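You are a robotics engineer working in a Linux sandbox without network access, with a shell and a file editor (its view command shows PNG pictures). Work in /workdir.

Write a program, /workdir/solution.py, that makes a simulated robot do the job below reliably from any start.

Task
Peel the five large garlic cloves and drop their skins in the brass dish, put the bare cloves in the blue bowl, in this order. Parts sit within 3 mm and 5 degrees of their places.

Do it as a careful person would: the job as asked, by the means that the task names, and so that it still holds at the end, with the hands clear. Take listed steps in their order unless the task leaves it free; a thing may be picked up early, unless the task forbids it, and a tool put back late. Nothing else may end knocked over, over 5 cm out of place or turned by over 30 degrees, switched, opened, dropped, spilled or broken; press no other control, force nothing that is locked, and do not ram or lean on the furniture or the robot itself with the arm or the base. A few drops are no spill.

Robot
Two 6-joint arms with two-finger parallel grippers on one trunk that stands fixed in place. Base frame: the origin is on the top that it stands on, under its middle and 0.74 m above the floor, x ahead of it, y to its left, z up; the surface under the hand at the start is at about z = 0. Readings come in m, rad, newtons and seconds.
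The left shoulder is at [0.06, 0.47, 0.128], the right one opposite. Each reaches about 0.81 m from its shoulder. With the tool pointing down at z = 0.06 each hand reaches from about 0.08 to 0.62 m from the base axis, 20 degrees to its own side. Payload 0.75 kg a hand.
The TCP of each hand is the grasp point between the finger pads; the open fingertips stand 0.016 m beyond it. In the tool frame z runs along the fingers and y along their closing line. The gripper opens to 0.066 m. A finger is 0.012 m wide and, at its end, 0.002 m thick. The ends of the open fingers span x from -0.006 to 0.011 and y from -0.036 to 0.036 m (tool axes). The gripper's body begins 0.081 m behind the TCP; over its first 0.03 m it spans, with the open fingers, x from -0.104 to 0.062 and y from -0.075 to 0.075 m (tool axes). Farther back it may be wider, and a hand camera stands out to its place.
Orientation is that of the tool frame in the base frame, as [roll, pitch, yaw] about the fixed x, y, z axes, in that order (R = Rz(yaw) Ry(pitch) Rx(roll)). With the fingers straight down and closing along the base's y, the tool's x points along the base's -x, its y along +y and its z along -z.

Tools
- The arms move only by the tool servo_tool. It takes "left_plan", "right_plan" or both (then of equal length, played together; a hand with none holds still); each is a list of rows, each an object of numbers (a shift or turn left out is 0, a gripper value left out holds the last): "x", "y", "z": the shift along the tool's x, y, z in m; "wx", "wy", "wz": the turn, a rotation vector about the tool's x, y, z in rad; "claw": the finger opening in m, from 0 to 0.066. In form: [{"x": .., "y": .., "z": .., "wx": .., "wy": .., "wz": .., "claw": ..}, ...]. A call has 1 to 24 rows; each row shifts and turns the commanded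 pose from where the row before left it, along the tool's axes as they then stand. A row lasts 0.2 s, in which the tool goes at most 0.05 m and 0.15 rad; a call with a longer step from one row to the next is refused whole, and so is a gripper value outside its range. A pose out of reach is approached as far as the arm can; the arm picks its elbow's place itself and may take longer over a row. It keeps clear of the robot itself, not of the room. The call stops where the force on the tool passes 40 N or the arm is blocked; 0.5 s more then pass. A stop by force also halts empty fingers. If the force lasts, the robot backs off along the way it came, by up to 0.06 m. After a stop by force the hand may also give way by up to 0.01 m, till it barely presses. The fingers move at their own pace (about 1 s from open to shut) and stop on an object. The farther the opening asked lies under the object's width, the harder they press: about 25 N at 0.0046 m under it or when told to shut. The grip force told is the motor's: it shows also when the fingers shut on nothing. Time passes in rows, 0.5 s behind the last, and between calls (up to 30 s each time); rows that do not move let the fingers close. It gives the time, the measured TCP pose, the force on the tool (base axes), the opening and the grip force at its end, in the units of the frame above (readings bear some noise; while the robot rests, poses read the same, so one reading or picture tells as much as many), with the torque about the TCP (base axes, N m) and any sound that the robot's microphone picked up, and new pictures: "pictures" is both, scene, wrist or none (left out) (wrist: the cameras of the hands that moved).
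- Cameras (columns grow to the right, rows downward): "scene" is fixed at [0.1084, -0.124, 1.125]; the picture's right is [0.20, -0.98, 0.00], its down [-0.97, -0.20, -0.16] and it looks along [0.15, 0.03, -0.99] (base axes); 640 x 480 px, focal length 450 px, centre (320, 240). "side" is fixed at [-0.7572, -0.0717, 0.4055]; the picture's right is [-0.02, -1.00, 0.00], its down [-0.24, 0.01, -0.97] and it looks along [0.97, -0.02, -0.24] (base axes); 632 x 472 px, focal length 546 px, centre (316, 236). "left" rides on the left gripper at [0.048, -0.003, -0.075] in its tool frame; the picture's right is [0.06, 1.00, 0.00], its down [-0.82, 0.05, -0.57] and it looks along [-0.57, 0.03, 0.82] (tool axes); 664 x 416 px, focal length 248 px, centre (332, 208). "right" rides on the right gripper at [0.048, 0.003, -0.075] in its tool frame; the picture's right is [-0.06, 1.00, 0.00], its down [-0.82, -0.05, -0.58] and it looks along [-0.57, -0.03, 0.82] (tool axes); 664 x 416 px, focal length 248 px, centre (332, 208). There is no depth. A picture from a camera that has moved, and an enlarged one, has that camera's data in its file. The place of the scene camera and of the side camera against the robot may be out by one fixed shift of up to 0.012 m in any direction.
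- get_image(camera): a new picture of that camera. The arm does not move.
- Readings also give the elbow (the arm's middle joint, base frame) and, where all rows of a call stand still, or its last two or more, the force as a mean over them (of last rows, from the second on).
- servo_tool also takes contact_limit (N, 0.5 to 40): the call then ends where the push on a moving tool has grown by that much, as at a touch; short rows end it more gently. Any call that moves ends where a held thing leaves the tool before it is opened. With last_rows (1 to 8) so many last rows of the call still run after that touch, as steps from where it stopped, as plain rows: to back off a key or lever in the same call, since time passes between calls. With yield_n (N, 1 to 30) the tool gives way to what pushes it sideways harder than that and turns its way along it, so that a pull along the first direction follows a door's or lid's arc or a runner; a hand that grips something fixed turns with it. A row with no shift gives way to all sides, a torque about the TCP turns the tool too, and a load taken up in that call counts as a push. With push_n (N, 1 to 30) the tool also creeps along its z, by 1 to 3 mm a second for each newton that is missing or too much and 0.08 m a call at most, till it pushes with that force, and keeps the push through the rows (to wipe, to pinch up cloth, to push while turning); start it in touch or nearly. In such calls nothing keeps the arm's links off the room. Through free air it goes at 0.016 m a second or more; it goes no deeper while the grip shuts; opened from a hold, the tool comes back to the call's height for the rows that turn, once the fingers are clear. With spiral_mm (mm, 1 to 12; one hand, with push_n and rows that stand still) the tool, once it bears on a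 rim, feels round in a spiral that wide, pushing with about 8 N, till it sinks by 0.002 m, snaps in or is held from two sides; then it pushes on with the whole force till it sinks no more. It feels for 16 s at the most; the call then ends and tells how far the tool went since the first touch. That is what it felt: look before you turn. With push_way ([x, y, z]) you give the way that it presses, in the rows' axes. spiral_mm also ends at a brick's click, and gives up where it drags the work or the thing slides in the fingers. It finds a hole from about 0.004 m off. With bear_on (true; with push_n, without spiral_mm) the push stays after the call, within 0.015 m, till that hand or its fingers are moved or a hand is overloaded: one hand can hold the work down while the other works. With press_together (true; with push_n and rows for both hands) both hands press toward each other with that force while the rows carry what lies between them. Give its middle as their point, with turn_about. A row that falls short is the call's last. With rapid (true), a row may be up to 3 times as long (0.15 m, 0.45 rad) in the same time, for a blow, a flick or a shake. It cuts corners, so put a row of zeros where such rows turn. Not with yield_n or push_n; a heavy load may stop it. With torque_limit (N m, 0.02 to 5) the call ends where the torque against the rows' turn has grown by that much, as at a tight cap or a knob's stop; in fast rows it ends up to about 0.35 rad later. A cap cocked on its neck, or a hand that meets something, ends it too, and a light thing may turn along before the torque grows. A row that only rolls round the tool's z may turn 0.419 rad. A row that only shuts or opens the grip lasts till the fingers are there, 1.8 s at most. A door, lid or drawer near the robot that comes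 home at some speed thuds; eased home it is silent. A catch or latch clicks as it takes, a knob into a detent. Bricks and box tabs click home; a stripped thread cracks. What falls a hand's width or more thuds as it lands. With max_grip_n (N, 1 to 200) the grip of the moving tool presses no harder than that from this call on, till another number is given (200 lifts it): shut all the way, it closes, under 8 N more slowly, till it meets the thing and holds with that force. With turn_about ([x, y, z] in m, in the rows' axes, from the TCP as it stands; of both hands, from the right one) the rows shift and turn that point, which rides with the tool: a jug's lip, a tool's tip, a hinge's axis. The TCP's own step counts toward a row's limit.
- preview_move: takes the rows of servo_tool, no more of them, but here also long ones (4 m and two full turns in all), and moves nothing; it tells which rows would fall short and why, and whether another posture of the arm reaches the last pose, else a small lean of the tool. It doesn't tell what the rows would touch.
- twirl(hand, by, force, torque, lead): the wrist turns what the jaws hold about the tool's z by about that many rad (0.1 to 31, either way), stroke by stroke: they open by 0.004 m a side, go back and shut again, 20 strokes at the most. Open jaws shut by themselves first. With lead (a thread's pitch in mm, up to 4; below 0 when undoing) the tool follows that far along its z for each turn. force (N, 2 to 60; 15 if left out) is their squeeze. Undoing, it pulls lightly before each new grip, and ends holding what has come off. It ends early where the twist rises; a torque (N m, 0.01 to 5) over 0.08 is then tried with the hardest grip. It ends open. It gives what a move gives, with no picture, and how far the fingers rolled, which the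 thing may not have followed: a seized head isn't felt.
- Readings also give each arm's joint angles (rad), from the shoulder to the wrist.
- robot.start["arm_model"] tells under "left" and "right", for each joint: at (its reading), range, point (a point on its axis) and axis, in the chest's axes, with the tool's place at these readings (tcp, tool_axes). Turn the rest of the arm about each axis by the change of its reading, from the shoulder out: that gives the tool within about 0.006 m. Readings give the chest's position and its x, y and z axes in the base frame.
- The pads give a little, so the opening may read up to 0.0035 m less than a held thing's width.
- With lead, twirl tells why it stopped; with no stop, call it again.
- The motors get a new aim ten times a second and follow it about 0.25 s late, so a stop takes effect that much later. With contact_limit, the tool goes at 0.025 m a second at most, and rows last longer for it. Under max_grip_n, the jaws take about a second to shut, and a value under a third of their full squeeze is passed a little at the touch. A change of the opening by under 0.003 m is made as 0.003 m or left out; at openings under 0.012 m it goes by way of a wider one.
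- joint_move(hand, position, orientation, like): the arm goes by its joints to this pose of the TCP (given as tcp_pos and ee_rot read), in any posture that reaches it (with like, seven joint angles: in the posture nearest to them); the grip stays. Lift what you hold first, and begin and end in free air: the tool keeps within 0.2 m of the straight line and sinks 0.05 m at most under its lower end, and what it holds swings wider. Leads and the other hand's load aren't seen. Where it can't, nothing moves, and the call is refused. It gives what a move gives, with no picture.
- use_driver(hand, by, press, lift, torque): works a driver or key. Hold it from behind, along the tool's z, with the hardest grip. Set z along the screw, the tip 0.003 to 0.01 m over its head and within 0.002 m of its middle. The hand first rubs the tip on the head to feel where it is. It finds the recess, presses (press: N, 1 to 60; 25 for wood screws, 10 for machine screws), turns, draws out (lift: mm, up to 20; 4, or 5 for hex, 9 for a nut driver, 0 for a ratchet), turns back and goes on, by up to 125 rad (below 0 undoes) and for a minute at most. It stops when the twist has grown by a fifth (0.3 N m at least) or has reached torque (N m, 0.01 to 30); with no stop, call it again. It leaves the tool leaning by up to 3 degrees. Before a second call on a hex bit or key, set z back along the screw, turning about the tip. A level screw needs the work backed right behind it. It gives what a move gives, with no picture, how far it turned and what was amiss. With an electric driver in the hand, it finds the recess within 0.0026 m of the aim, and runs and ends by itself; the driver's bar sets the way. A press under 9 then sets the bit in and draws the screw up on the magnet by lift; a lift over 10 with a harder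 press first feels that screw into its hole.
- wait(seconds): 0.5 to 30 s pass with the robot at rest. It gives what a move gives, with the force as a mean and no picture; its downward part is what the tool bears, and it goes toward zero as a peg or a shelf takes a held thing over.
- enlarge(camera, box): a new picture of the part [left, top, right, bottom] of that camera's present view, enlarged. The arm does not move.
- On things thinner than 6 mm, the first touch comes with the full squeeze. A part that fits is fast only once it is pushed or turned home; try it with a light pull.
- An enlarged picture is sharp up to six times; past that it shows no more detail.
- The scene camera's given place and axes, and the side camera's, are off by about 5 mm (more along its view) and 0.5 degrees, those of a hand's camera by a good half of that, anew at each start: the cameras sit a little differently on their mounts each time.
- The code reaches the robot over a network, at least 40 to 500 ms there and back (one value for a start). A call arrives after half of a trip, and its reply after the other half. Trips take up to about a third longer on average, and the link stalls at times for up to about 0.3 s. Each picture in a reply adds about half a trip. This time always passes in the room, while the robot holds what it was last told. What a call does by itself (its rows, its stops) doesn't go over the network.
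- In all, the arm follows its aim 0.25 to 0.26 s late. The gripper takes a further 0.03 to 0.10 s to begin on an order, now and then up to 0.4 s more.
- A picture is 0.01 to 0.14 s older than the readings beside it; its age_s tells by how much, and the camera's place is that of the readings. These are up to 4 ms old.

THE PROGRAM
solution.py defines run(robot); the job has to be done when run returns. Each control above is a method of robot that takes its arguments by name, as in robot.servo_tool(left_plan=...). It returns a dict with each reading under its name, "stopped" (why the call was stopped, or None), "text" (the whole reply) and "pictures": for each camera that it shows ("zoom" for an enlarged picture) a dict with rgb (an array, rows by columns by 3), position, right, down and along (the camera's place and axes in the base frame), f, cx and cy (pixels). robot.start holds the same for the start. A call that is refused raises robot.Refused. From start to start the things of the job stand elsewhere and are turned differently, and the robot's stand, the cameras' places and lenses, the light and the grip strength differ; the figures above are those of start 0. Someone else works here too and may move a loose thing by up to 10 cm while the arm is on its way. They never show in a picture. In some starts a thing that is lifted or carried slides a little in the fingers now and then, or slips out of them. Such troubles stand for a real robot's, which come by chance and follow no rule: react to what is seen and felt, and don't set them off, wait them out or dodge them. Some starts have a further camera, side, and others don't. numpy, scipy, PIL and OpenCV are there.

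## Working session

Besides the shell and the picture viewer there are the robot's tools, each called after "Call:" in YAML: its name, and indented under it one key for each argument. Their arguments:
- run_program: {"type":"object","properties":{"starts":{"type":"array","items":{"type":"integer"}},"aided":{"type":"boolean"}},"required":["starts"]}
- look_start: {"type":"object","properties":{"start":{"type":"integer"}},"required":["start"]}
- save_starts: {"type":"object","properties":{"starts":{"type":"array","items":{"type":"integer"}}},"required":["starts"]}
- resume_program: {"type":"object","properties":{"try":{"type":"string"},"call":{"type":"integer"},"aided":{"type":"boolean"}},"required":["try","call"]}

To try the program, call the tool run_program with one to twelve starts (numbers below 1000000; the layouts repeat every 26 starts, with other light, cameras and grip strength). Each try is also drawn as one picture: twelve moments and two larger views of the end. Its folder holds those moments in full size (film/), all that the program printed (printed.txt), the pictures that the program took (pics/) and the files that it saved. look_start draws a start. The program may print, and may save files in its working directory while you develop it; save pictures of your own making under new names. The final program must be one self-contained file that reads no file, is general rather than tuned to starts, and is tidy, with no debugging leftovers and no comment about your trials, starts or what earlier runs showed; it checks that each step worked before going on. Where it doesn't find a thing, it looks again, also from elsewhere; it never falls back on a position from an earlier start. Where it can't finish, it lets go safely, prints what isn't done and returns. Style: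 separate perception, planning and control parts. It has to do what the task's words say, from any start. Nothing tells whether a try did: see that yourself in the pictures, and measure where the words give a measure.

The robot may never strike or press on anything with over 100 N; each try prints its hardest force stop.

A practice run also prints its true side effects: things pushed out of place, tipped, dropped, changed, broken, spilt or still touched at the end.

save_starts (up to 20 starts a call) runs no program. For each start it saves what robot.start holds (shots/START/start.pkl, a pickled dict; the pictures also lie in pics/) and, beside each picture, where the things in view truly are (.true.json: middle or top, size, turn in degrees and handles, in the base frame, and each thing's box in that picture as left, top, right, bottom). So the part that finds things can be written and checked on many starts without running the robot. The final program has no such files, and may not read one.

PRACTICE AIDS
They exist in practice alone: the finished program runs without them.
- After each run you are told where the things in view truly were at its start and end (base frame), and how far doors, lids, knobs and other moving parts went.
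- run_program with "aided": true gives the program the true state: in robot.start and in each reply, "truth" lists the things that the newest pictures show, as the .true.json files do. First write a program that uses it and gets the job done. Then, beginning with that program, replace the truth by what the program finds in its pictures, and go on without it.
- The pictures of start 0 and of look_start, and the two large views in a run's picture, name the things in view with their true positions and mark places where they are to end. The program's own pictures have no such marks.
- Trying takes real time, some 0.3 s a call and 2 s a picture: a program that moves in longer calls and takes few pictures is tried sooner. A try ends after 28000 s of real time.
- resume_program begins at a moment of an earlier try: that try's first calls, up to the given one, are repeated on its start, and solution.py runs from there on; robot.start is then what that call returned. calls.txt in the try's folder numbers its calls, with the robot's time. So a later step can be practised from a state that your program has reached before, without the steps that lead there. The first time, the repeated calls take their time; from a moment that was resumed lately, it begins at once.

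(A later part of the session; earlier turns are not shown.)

Call:
run_program:
  starts: [2,3,4,5,8,15,19,20,23,25]
  aided: true

```text
start 2: the program ran to its end; ended at 12 s after 14 calls; force stops 0; side effects: none; picture: runs/006_start2/film.png
truly, at the start (base frame, m): large clove skin middle [0.133, 0.187, 0.01], turned -111.0 degrees; large clove skin middle [0.182, 0.124, 0.01], turned -26.0 degrees; large clove skin middle [0.249, 0.152, 0.01], turned 26.0 degrees; large clove skin middle [0.249, 0.23, 0.01], turned 114.0 degrees; large clove skin middle [0.176, 0.25, 0.01], turned -178.0 degrees; large garlic clove middle [0.148, 0.182, 0.012], turned -111.0 degrees; large garlic clove middle [0.187, 0.139, 0.012], turned -26.0 degrees; large garlic clove middle [0.241, 0.165, 0.012], turned 26.0 degrees; large garlic clove middle [0.236, 0.222, 0.012], turned 114.0 degrees; large garlic clove middle [0.177, 0.235, 0.012], turned -178.0 degrees; brass dish middle [0.12, -0.24, 0.021], turned -90.0 degrees; steel plate middle [0.198, 0.189, 0.007], turned -93.0 degrees
truly, at the end (base frame, m): large clove skin middle [0.133, 0.187, 0.01], turned -111.0 degrees; large clove skin middle [0.182, 0.124, 0.01], turned -26.0 degrees; large clove skin middle [0.249, 0.152, 0.01], turned 26.0 degrees; large clove skin middle [0.249, 0.23, 0.01], turned 114.0 degrees; large clove skin middle [0.176, 0.25, 0.01], turned -178.0 degrees; large garlic clove middle [0.148, 0.182, 0.012], turned -111.0 degrees; large garlic clove middle [0.187, 0.139, 0.012], turned -26.0 degrees; large garlic clove middle [0.241, 0.165, 0.012], turned 26.0 degrees; large garlic clove middle [0.236, 0.222, 0.012], turned 114.0 degrees; large garlic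 clove middle [0.177, 0.235, 0.012], turned -178.0 degrees; steel plate middle [0.198, 0.189, 0.007], turned -93.0 degrees; peeling bowl middle [0.24, -0.05, 0.04], turned -90.0 degrees; brass dish middle [0.12, -0.24, 0.021], turned -90.0 degrees

start 3: the program ran to its end; ended at 14 s after 14 calls; force stops 0; side effects: none; picture: runs/006_start3/film.png
truly, at the start (base frame, m): large clove skin middle [0.17, 0.221, 0.01], turned -133.0 degrees; large clove skin middle [0.192, 0.145, 0.01], turned -48.0 degrees; large clove skin middle [0.265, 0.145, 0.01], turned 4.0 degrees; large clove skin middle [0.294, 0.217, 0.01], turned 91.0 degrees; large clove skin middle [0.234, 0.264, 0.01], turned 159.0 degrees; large garlic clove middle [0.183, 0.212, 0.012], turned -133.0 degrees; large garlic clove middle [0.203, 0.156, 0.012], turned -48.0 degrees; large garlic clove middle [0.262, 0.16, 0.012], turned 4.0 degrees; large garlic clove middle [0.279, 0.215, 0.012], turned 91.0 degrees; large garlic clove middle [0.23, 0.249, 0.012], turned 159.0 degrees; steel plate middle [0.231, 0.199, 0.007], turned -116.0 degrees; brass dish middle [0.12, -0.24, 0.021], turned -90.0 degrees
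truly, at the end (base frame, m): large clove skin middle [0.17, 0.221, 0.01], turned -133.0 degrees; large clove skin middle [0.192, 0.145, 0.01], turned -48.0 degrees; large clove skin middle [0.265, 0.145, 0.01], turned 4.0 degrees; large clove skin middle [0.294, 0.217, 0.01], turned 91.0 degrees; large clove skin middle [0.234, 0.264, 0.01], turned 159.0 degrees; large garlic clove middle [0.183, 0.212, 0.012], turned -133.0 degrees; large garlic clove middle [0.203, 0.156, 0.012], turned -48.0 degrees; large garlic clove middle [0.262, 0.16, 0.012], turned 4.0 degrees; large garlic clove middle [0.279, 0.215, 0.012], turned 91.0 degrees; large garlic clove middle [0.23, 0.249, 0.012], turned 159.0 degrees; steel plate middle [0.231, 0.199, 0.007], turned -116.0 degrees; peeling bowl middle [0.24, -0.05, 0.04], turned -90.0 degrees; brass dish middle [0.12, -0.24, 0.021], turned -90.0 degrees

start 4: the program ran to its end; ended at 15 s after 14 calls; force stops 0; side effects: none; picture: runs/006_start4/film.png
truly, at the start (base frame, m): large clove skin middle [0.148, 0.323, 0.01], turned -108.0 degrees; large clove skin middle [0.2, 0.263, 0.01], turned -23.0 degrees; large clove skin middle [0.266, 0.295, 0.01], turned 30.0 degrees; large clove skin middle [0.261, 0.373, 0.01], turned 117.0 degrees; large clove skin middle [0.187, 0.389, 0.01], turned -175.0 degrees; large garlic clove middle [0.163, 0.32, 0.012], turned -108.0 degrees; large garlic clove middle [0.204, 0.278, 0.012], turned -23.0 degrees; large garlic clove middle [0.257, 0.307, 0.012], turned 30.0 degrees; large garlic clove middle [0.248, 0.364, 0.012], turned 117.0 degrees; large garlic clove middle [0.189, 0.373, 0.012], turned -175.0 degrees; steel plate middle [0.212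, 0.329, 0.007], turned -90.0 degrees; peeling bowl middle [0.24, 0.1, 0.04], turned -90.0 degrees
truly, at the end (base frame, m): large clove skin middle [0.148, 0.323, 0.01], turned -108.0 degrees; large clove skin middle [0.2, 0.263, 0.01], turned -23.0 degrees; large clove skin middle [0.266, 0.295, 0.01], turned 30.0 degrees; large clove skin middle [0.261, 0.373, 0.01], turned 117.0 degrees; large clove skin middle [0.187, 0.389, 0.01], turned -175.0 degrees; large garlic clove middle [0.163, 0.32, 0.012], turned -108.0 degrees; large garlic clove middle [0.204, 0.278, 0.012], turned -23.0 degrees; large garlic clove middle [0.257, 0.307, 0.012], turned 30.0 degrees; large garlic clove middle [0.248, 0.364, 0.012], turned 117.0 degrees; large garlic clove middle [0.189, 0.373, 0.012], turned -175.0 degrees; steel plate middle [0.212, 0.329, 0.007], turned -90.0 degrees; peeling bowl middle [0.24, 0.1, 0.04], turned -90.0 degrees; brass dish middle [0.12, -0.09, 0.021], turned -90.0 degrees

start 5: the program ran to its end; ended at 14 s after 14 calls; force stops 0; side effects: none; picture: runs/006_start5/film.png
truly, at the start (base frame, m): large clove skin middle [0.041, 0.203, 0.01], turned -121.0 degrees; large clove skin middle [0.078, 0.133, 0.01], turned -37.0 degrees; large clove skin middle [0.149, 0.148, 0.01], turned 16.0 degrees; large clove skin middle [0.164, 0.224, 0.01], turned 103.0 degrees; large clove skin middle [0.095, 0.258, 0.01], turned 171.0 degrees; large garlic clove middle [0.055, 0.196, 0.012], turned -121.0 degrees; large garlic clove middle [0.086, 0.146, 0.012], turned -37.0 degrees; large garlic clove middle [0.144, 0.162, 0.012], turned 16.0 degrees; large garlic clove middle [0.149, 0.22, 0.012], turned 103.0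 degrees; large garlic clove middle [0.094, 0.242, 0.012], turned 171.0 degrees; steel plate middle [0.106, 0.193, 0.007], turned -104.0 degrees; brass dish middle [0.12, -0.24, 0.021], turned -90.0 degrees
truly, at the end (base frame, m): large clove skin middle [0.041, 0.203, 0.01], turned -121.0 degrees; large clove skin middle [0.078, 0.133, 0.01], turned -37.0 degrees; large clove skin middle [0.149, 0.148, 0.01], turned 16.0 degrees; large clove skin middle [0.164, 0.224, 0.01], turned 103.0 degrees; large clove skin middle [0.095, 0.258, 0.01], turned 171.0 degrees; large garlic clove middle [0.055, 0.196, 0.012], turned -121.0 degrees; large garlic clove middle [0.086, 0.146, 0.012], turned -37.0 degrees; large garlic clove middle [0.144, 0.162, 0.012], turned 16.0 degrees; large garlic clove middle [0.149, 0.22, 0.012], turned 103.0 degrees; large garlic clove middle [0.094, 0.242, 0.012], turned 171.0 degrees; steel plate middle [0.106, 0.193, 0.007], turned -104.0 degrees; peeling bowl middle [0.24, -0.05, 0.04], turned -90.0 degrees; brass dish middle [0.12, -0.24, 0.021], turned -90.0 degrees

start 8: the program ran to its end; ended at 13 s after 14 calls; force stops 0; side effects: none; picture: runs/006_start8/film.png
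truly, at the start (base frame, m): large clove skin middle [0.125, 0.21, 0.01], turned -129.0 degrees; large clove skin middle [0.152, 0.135, 0.01], turned -44.0 degrees; large clove skin middle [0.224, 0.141, 0.01], turned 9.0 degrees; large clove skin middle [0.249, 0.215, 0.01], turned 96.0 degrees; large clove skin middle [0.185, 0.257, 0.01], turned 164.0 degrees; large garlic clove middle [0.138, 0.201, 0.012], turned -129.0 degrees; large garlic clove middle [0.161, 0.148, 0.012], turned -44.0 degrees; large garlic clove middle [0.221, 0.156, 0.012], turned 8.0 degrees; large garlic clove middle [0.233, 0.212, 0.012], turned 96.0 degrees; large garlic clove middle [0.182, 0.242, 0.012], turned 164.0 degrees; steel plate middle [0.187, 0.192, 0.007], turned -111.0 degrees; brass dish middle [0.12, -0.24, 0.021], turned -90.0 degrees; peeling bowl middle [0.24, -0.05, 0.04], turned -90.0 degrees
truly, at the end (base frame, m): large clove skin middle [0.125, 0.21, 0.01], turned -129.0 degrees; large clove skin middle [0.152, 0.135, 0.01], turned -44.0 degrees; large clove skin middle [0.224, 0.141, 0.01], turned 9.0 degrees; large clove skin middle [0.249, 0.215, 0.01], turned 96.0 degrees; large clove skin middle [0.185, 0.257, 0.01], turned 164.0 degrees; large garlic clove middle [0.138, 0.201, 0.012], turned -129.0 degrees; large garlic clove middle [0.161, 0.148, 0.012], turned -44.0 degrees; large garlic clove middle [0.221, 0.156, 0.012], turned 8.0 degrees; large garlic clove middle [0.233, 0.212, 0.012], turned 96.0 degrees; large garlic clove middle [0.182, 0.242, 0.012], turned 164.0 degrees; steel plate middle [0.187, 0.192, 0.007], turned -111.0 degrees; peeling bowl middle [0.24, -0.05, 0.04], turned -90.0 degrees; brass dish middle [0.12, -0.24,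 0.021], turned -90.0 degrees

start 15: the program ran to its end; ended at 15 s after 14 calls; force stops 0; side effects: none; picture: runs/006_start15/film.png
truly, at the start (base frame, m): large clove skin middle [0.087, 0.249, 0.01], turned -118.0 degrees; large clove skin middle [0.128, 0.18, 0.01], turned -33.0 degrees; large clove skin middle [0.198, 0.199, 0.01], turned 19.0 degrees; large clove skin middle [0.208, 0.276, 0.01], turned 106.0 degrees; large clove skin middle [0.138, 0.306, 0.01], turned 174.0 degrees; large garlic clove middle [0.102, 0.243, 0.012], turned -118.0 degrees; large garlic clove middle [0.135, 0.194, 0.012], turned -34.0 degrees; large garlic clove middle [0.192, 0.213, 0.012], turned 19.0 degrees; large garlic clove middle [0.194, 0.271, 0.012], turned 106.0 degrees; large garlic clove middle [0.138, 0.29, 0.012], turned 174.0 degrees; steel plate middle [0.152, 0.242, 0.007], turned -101.0 degrees; brass dish middle [0.12, -0.19, 0.021], turned -90.0 degrees; peeling bowl middle [0.24, 0.0, 0.04], turned -90.0 degrees
truly, at the end (base frame, m): large clove skin middle [0.087, 0.249, 0.01], turned -118.0 degrees; large clove skin middle [0.128, 0.18, 0.01], turned -33.0 degrees; large clove skin middle [0.198, 0.199, 0.01], turned 19.0 degrees; large clove skin middle [0.208, 0.276, 0.01], turned 106.0 degrees; large clove skin middle [0.138, 0.306, 0.01], turned 174.0 degrees; large garlic clove middle [0.102, 0.243, 0.012], turned -118.0 degrees; large garlic clove middle [0.135, 0.194, 0.012], turned -34.0 degrees; large garlic clove middle [0.192, 0.213, 0.012], turned 19.0 degrees; large garlic clove middle [0.194, 0.271, 0.012], turned 106.0 degrees; large garlic clove middle [0.138, 0.29, 0.012], turned 174.0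 degrees; steel plate middle [0.152, 0.242, 0.007], turned -101.0 degrees; peeling bowl middle [0.24, 0.0, 0.04], turned -90.0 degrees; brass dish middle [0.12, -0.19, 0.021], turned -90.0 degrees

start 19: the program ran to its end; ended at 16 s after 14 calls; force stops 0; side effects: none; picture: runs/006_start19/film.png
truly, at the start (base frame, m): large clove skin middle [0.005, 0.259, 0.01], turned -112.0 degrees; large clove skin middle [0.053, 0.195, 0.01], turned -27.0 degrees; large clove skin middle [0.121, 0.222, 0.01], turned 26.0 degrees; large clove skin middle [0.122, 0.3, 0.01], turned 113.0 degrees; large clove skin middle [0.049, 0.322, 0.01], turned -179.0 degrees; large garlic clove middle [0.02, 0.254, 0.012], turned -112.0 degrees; large garlic clove middle [0.059, 0.21, 0.012], turned -27.0 degrees; large garlic clove middle [0.113, 0.236, 0.012], turned 26.0 degrees; large garlic clove middle [0.109, 0.293, 0.012], turned 113.0 degrees; large garlic clove middle [0.051, 0.306, 0.012], turned -179.0 degrees; steel plate middle [0.07, 0.26, 0.007], turned -94.0 degrees; peeling bowl middle [0.24, 0.05, 0.04], turned -90.0 degrees
truly, at the end (base frame, m): large clove skin middle [0.005, 0.259, 0.01], turned -112.0 degrees; large clove skin middle [0.053, 0.195, 0.01], turned -27.0 degrees; large clove skin middle [0.121, 0.222, 0.01], turned 26.0 degrees; large clove skin middle [0.122, 0.3, 0.01], turned 113.0 degrees; large clove skin middle [0.049, 0.322, 0.01], turned -179.0 degrees; large garlic clove middle [0.02, 0.254, 0.012], turned -112.0 degrees; large garlic clove middle [0.059, 0.21, 0.012], turned -27.0 degrees; large garlic clove middle [0.113, 0.236, 0.012], turned 26.0 degrees; large garlic clove middle [0.109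, 0.293, 0.012], turned 113.0 degrees; large garlic clove middle [0.051, 0.306, 0.012], turned -179.0 degrees; steel plate middle [0.07, 0.26, 0.007], turned -94.0 degrees; peeling bowl middle [0.24, 0.05, 0.04], turned -90.0 degrees; brass dish middle [0.12, -0.14, 0.021], turned -90.0 degrees

start 20: the program ran to its end; ended at 15 s after 14 calls; force stops 0; side effects: none; picture: runs/006_start20/film.png
truly, at the start (base frame, m): large clove skin middle [0.09, 0.176, 0.01], turned -111.0 degrees; large clove skin middle [0.138, 0.112, 0.01], turned -27.0 degrees; large clove skin middle [0.206, 0.139, 0.01], turned 26.0 degrees; large clove skin middle [0.207, 0.217, 0.01], turned 113.0 degrees; large clove skin middle [0.134, 0.239, 0.01], turned -179.0 degrees; large garlic clove middle [0.105, 0.171, 0.012], turned -111.0 degrees; large garlic clove middle [0.144, 0.127, 0.012], turned -27.0 degrees; large garlic clove middle [0.198, 0.153, 0.012], turned 26.0 degrees; large garlic clove middle [0.193, 0.21, 0.012], turned 113.0 degrees; large garlic clove middle [0.135, 0.223, 0.012], turned -179.0 degrees; steel plate middle [0.155, 0.177, 0.007], turned -94.0 degrees; brass dish middle [0.12, -0.24, 0.021], turned -90.0 degrees
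truly, at the end (base frame, m): large clove skin middle [0.09, 0.176, 0.01], turned -111.0 degrees; large clove skin middle [0.138, 0.112, 0.01], turned -27.0 degrees; large clove skin middle [0.206, 0.139, 0.01], turned 26.0 degrees; large clove skin middle [0.207, 0.217, 0.01], turned 113.0 degrees; large clove skin middle [0.134, 0.239, 0.01], turned -179.0 degrees; large garlic clove middle [0.105, 0.171, 0.012], turned -111.0 degrees; large garlic clove middle [0.144, 0.127, 0.012], turned -27.0 degrees; large garlic clove middle [0.198, 0.153, 0.012], turned 26.0 degrees; large garlic clove middle [0.193, 0.21, 0.012], turned 113.0 degrees; large garlic clove middle [0.135, 0.223, 0.012], turned -179.0 degrees; steel plate middle [0.155, 0.177, 0.007], turned -94.0 degrees; peeling bowl middle [0.24, -0.05, 0.04], turned -90.0 degrees; brass dish middle [0.12, -0.24, 0.021], turned -90.0 degrees

start 23: the program ran to its end; ended at 13 s after 14 calls; force stops 0; side effects: none; picture: runs/006_start23/film.png
truly, at the start (base frame, m): large clove skin middle [0.129, 0.176, 0.01], turned -87.0 degrees; large clove skin middle [0.199, 0.139, 0.01], turned -2.0 degrees; large clove skin middle [0.249, 0.192, 0.01], turned 51.0 degrees; large clove skin middle [0.217, 0.263, 0.01], turned 138.0 degrees; large clove skin middle [0.142, 0.251, 0.01], turned -154.0 degrees; large garlic clove middle [0.144, 0.178, 0.012], turned -87.0 degrees; large garlic clove middle [0.198, 0.154, 0.012], turned -2.0 degrees; large garlic clove middle [0.236, 0.2, 0.012], turned 51.0 degrees; large garlic clove middle [0.208, 0.251, 0.012], turned 138.0 degrees; large garlic clove middle [0.15, 0.238, 0.012], turned -154.0 degrees; steel plate middle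 [0.187, 0.204, 0.007], turned -69.0 degrees; brass dish middle [0.12, -0.24, 0.021], turned -90.0 degrees
truly, at the end (base frame, m): large clove skin middle [0.129, 0.176, 0.01], turned -87.0 degrees; large clove skin middle [0.199, 0.139, 0.01], turned -2.0 degrees; large clove skin middle [0.249, 0.192, 0.01], turned 51.0 degrees; large clove skin middle [0.217, 0.263, 0.01], turned 138.0 degrees; large clove skin middle [0.142, 0.251, 0.01], turned -154.0 degrees; large garlic clove middle [0.144, 0.178, 0.012], turned -87.0 degrees; large garlic clove middle [0.198, 0.154, 0.012], turned -2.0 degrees; large garlic clove middle [0.236, 0.2, 0.012], turned 51.0 degrees; large garlic clove middle [0.208, 0.251, 0.012], turned 138.0 degrees; large garlic clove middle [0.15, 0.238, 0.012], turned -154.0 degrees; steel plate middle [0.187, 0.204, 0.007], turned -69.0 degrees; peeling bowl middle [0.24, -0.05, 0.04], turned -90.0 degrees; brass dish middle [0.12, -0.24, 0.021], turned -90.0 degrees

start 25: the program ran to its end; ended at 16 s after 14 calls; force stops 0; side effects: none; picture: runs/006_start25/film.png
truly, at the start (base frame, m): large clove skin middle [0.002, 0.21, 0.01], turned -87.0 degrees; large clove skin middle [0.071, 0.171, 0.01], turned -3.0 degrees; large clove skin middle [0.122, 0.224, 0.01], turned 50.0 degrees; large clove skin middle [0.091, 0.295, 0.01], turned 137.0 degrees; large clove skin middle [0.016, 0.285, 0.01], turned -155.0 degrees; large garlic clove middle [0.017, 0.212, 0.012], turned -87.0 degrees; large garlic clove middle [0.071, 0.187, 0.012], turned -3.0 degrees; large garlic clove middle [0.11, 0.233, 0.012], turned 50.0 degrees; large garlic clove middle [0.082, 0.283, 0.012], turned 137.0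 degrees; large garlic clove middle [0.023, 0.271, 0.012], turned -155.0 degrees; steel plate middle [0.06, 0.237, 0.007], turned -70.0 degrees
truly, at the end (base frame, m): large clove skin middle [0.002, 0.21, 0.01], turned -87.0 degrees; large clove skin middle [0.071, 0.171, 0.01], turned -3.0 degrees; large clove skin middle [0.122, 0.224, 0.01], turned 50.0 degrees; large clove skin middle [0.091, 0.295, 0.01], turned 137.0 degrees; large clove skin middle [0.016, 0.285, 0.01], turned -155.0 degrees; large garlic clove middle [0.017, 0.212, 0.012], turned -87.0 degrees; large garlic clove middle [0.071, 0.187, 0.012], turned -3.0 degrees; large garlic clove middle [0.11, 0.233, 0.012], turned 50.0 degrees; large garlic clove middle [0.082, 0.283, 0.012], turned 137.0 degrees; large garlic clove middle [0.023, 0.271, 0.012], turned -155.0 degrees; steel plate middle [0.06, 0.237, 0.007], turned -70.0 degrees; peeling bowl middle [0.19, 0.0, 0.04], turned -90.0 degrees
```

```bash
cd /workdir; cat > dl.py <<'EOF'
import pickle,glob,numpy as np
from PIL import Image, ImageDraw
def zooms(pat,tag,cam=None):
    out=[]
    for f in sorted(glob.glob(f'runs/{pat}/log.pkl')):
        L=pickle.load(open(f,'rb'))
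        for e in L:
            if e[0]=='zoom' and e[2]==tag and (cam is None or e[1]==cam):
                out.append((f.split('/')[1],e[1],e[4]['pictures']['zoom'],e[4],L[0][4]))
    return out
def sheet(ims,cols,scale=1.0,out='w/a.png',names=None):
    w=int(max(i.shape[1] for i in ims)*scale);h=int(max(i.shape[0] for i in ims)*scale)
    W=Image.new('RGB',(w*min(cols,len(ims)),h*((len(ims)+cols-1)//cols)))
    for k,a in enumerate(ims):
        i=Image.fromarray(np.ascontiguousarray(a).astype(np.uint8)).convert('RGB'); i=i.resize((int(i.width*scale),int(i.height*scale)),Image.LANCZOS)
        if names: ImageDraw.Draw(i).text((3,3),str(names[k]),fill=(0,255,0))
        W.paste(i,(w*(k%cols),h*(k//cols)))
    W.save(out)
EOF
python3 - <<'EOF'
from dl import *
z=zooms('006*','near'); h=zooms('006*','hover'); f=zooms('006*','fing')
sheet([a[2]['rgb'] for a in z[::2]+h[1::4]+f[::4]],5,0.55,names=[a[0] for a in z[::2]+h[1::4]+f[::4]])
print(z[0][3].keys())
EOF
```

```text
dict_keys(['stopped', 'text', '2.20 times; it has an f, cx and cy of its own', 'truth', 'pictures'])
```

View /workdir/w/a.png

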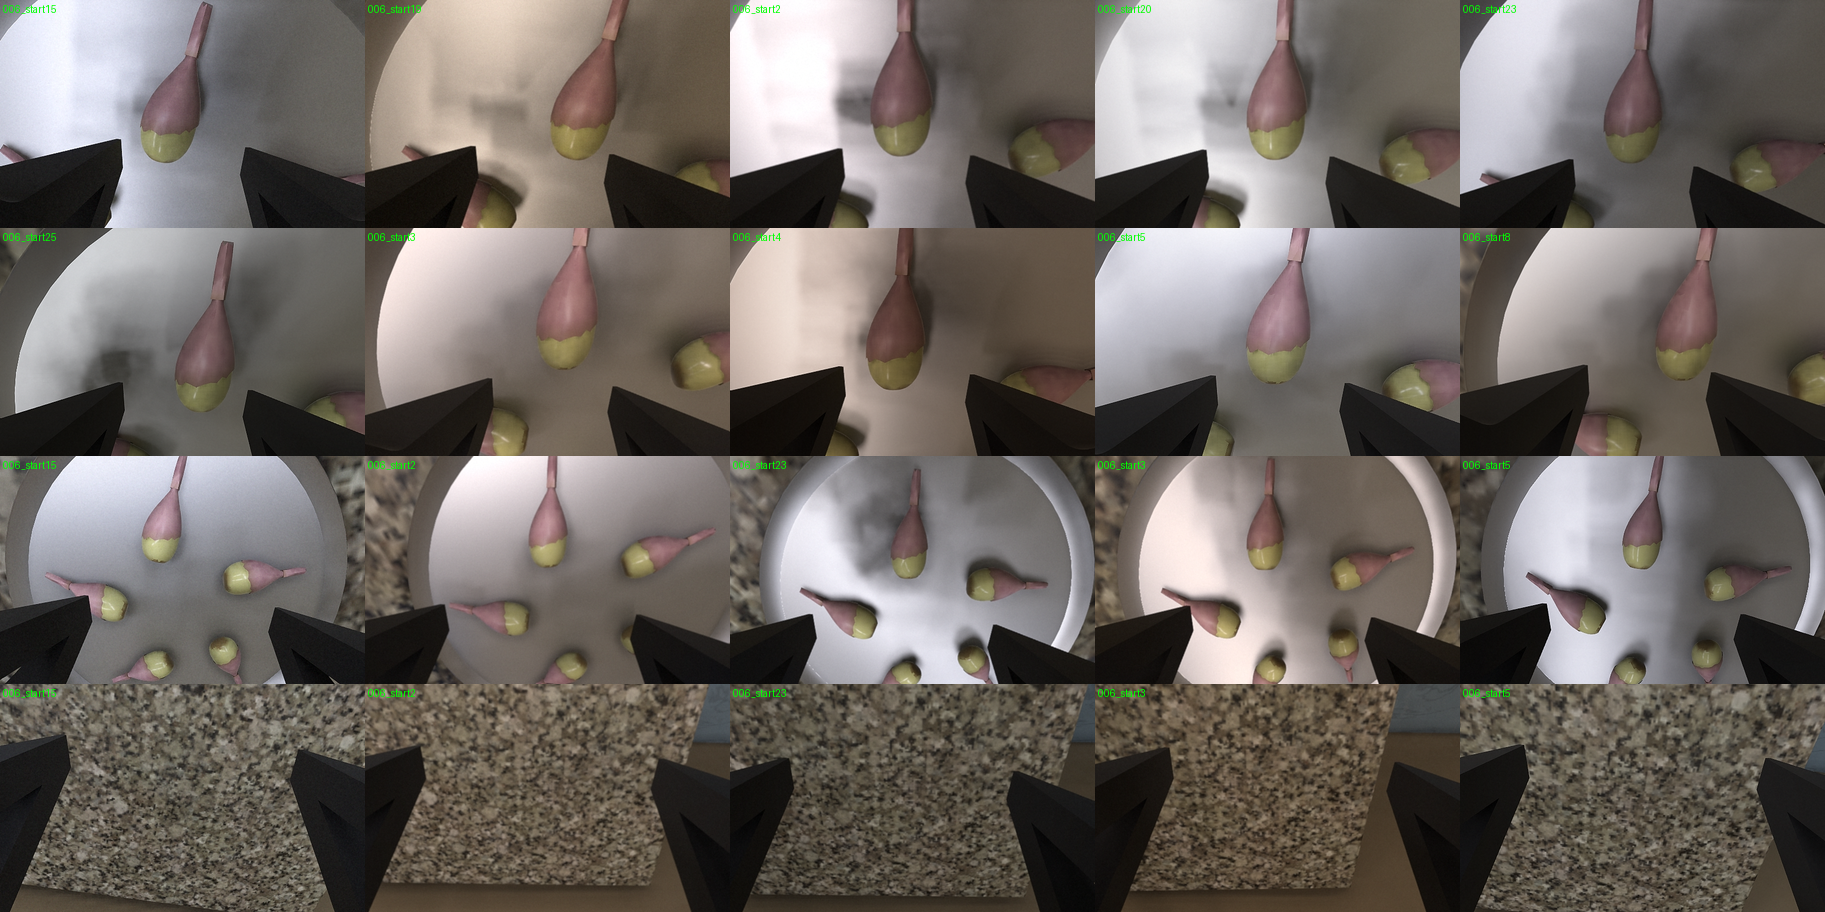

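```bash
cd /workdir; python3 - <<'EOF'
from dl import *
import cv2
z=zooms('006*','near'); h=zooms('006*','hover'); f=zooms('006*','fing'); s=zooms('006*','plate','scene')
def feats(rgb,sig=1.0):
    l=np.log(cv2.GaussianBlur(rgb.astype(np.float32),(0,0),sig)+6)
    rg=l[...,0]-l[...,1]; gb=l[...,1]-l[...,2]
    ok=(rgb.max(2)<245)&(rgb.mean(2)>50)
    m=np.median(rg[ok]),np.median(gb[ok])
    return rg-m[0],gb-m[1],m
ims=[]
for a in [z[2],z[14],z[8],h[9],s[0],s[6],f[4],f[8]]:
    rg,gb,m=feats(a[2]['rgb']); print(a[0],np.round(m,2))
    ims+=[a[2]['rgb'],np.clip(128+300*rg,0,255),np.clip(128+200*gb,0,255)]
sheet(ims,6,0.48)
EOF
```

```text
006_start19 [0.1  0.11]
006_start4 [0.12 0.1 ]
006_start23 [ 0.03 -0.01]
006_start23 [ 0.01 -0.03]
006_start15 [ 0.01 -0.03]
006_start3 [0.01 0.03]
006_start2 [0.11 0.17]
006_start23 [0.08 0.16]
```

View /workdir/w/a.png

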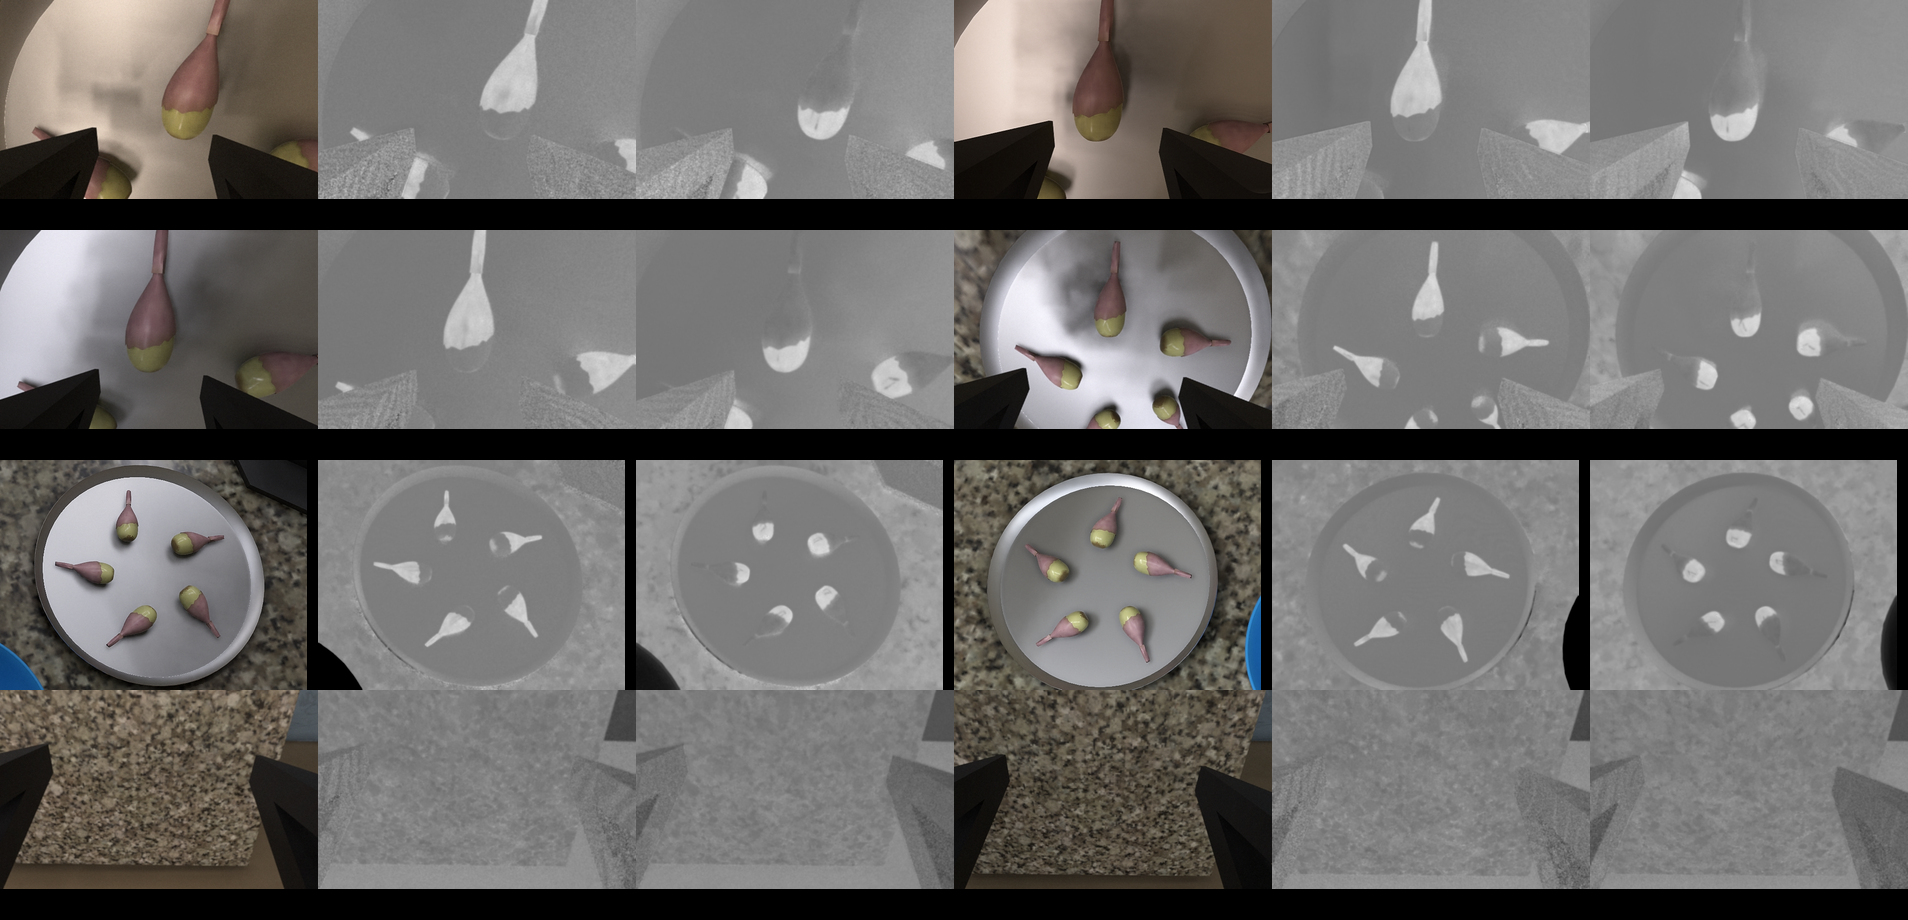

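```bash
cd /workdir; python3 -c "import matplotlib; print(matplotlib.__version__)"; python3 - <<'EOF'
from dl import *
import cv2
def chroma(rgb,sig=1.0):
    l=np.log(cv2.GaussianBlur(rgb.astype(np.float32),(0,0),sig)+6)
    return np.dstack([l[...,0]-l[...,1], l[...,1]-l[...,2]])
def proj(p, X):
    d=np.array(X)-p['position']; z=d@p['along']
    return np.stack([p['cx']+p['f']*(d@p['right'])/z, p['cy']+p['f']*(d@p['down'])/z],-1)
def white(p,name):
    c=chroma(p['rgb'])
    if name in('left','right'): v=c[20:140,220:440].reshape(-1,2)
    else:
        g=np.array([[x,y,0] for x in np.arange(0.0,0.55,0.01) for y in np.arange(-0.35,0.35,0.01)])
        u=proj(p,g).round().astype(int); ok=(u[:,0]>=0)&(u[:,0]<c.shape[1])&(u[:,1]>=0)&(u[:,1]<c.shape[0]); v=c[u[ok,1],u[ok,0]]
    return np.median(v,0)
ims=[];names=[]
for tag,cam in (('near','left'),('hover','left'),('plate','scene'),('fing','left')):
    Z=zooms('006*',tag,cam)
    for a in Z[::len(Z)//10]:
        w=white(a[4]['pictures'][cam],cam)
        rgb=a[2]['rgb']; c=chroma(rgb)-w; v=c[rgb.mean(2)>45]
        Hh=np.histogram2d(v[:,1],v[:,0],bins=[180,180],range=[[-0.4,0.6],[-0.4,0.6]])[0]
        im=np.clip(np.log1p(Hh)*45,0,255)[::-1]; im=np.dstack([im]*3)
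        for t in (0,0.2,0.4,-0.2):
            k=int((t+0.4)*180); im[:,k,0]=120; im[179-k,:,0]=120
        ims.append(im); names.append(a[0][9:]+' '+str(np.round(w,2)))
sheet(ims,10,1,names=names)
EOF
```

```text
Traceback (most recent call last):
  File "<string>", line 1, in <module>
    import matplotlib; print(matplotlib.__version__)
    ^^^^^^^^^^^^^^^^^
ModuleNotFoundError: No module named 'matplotlib'
```

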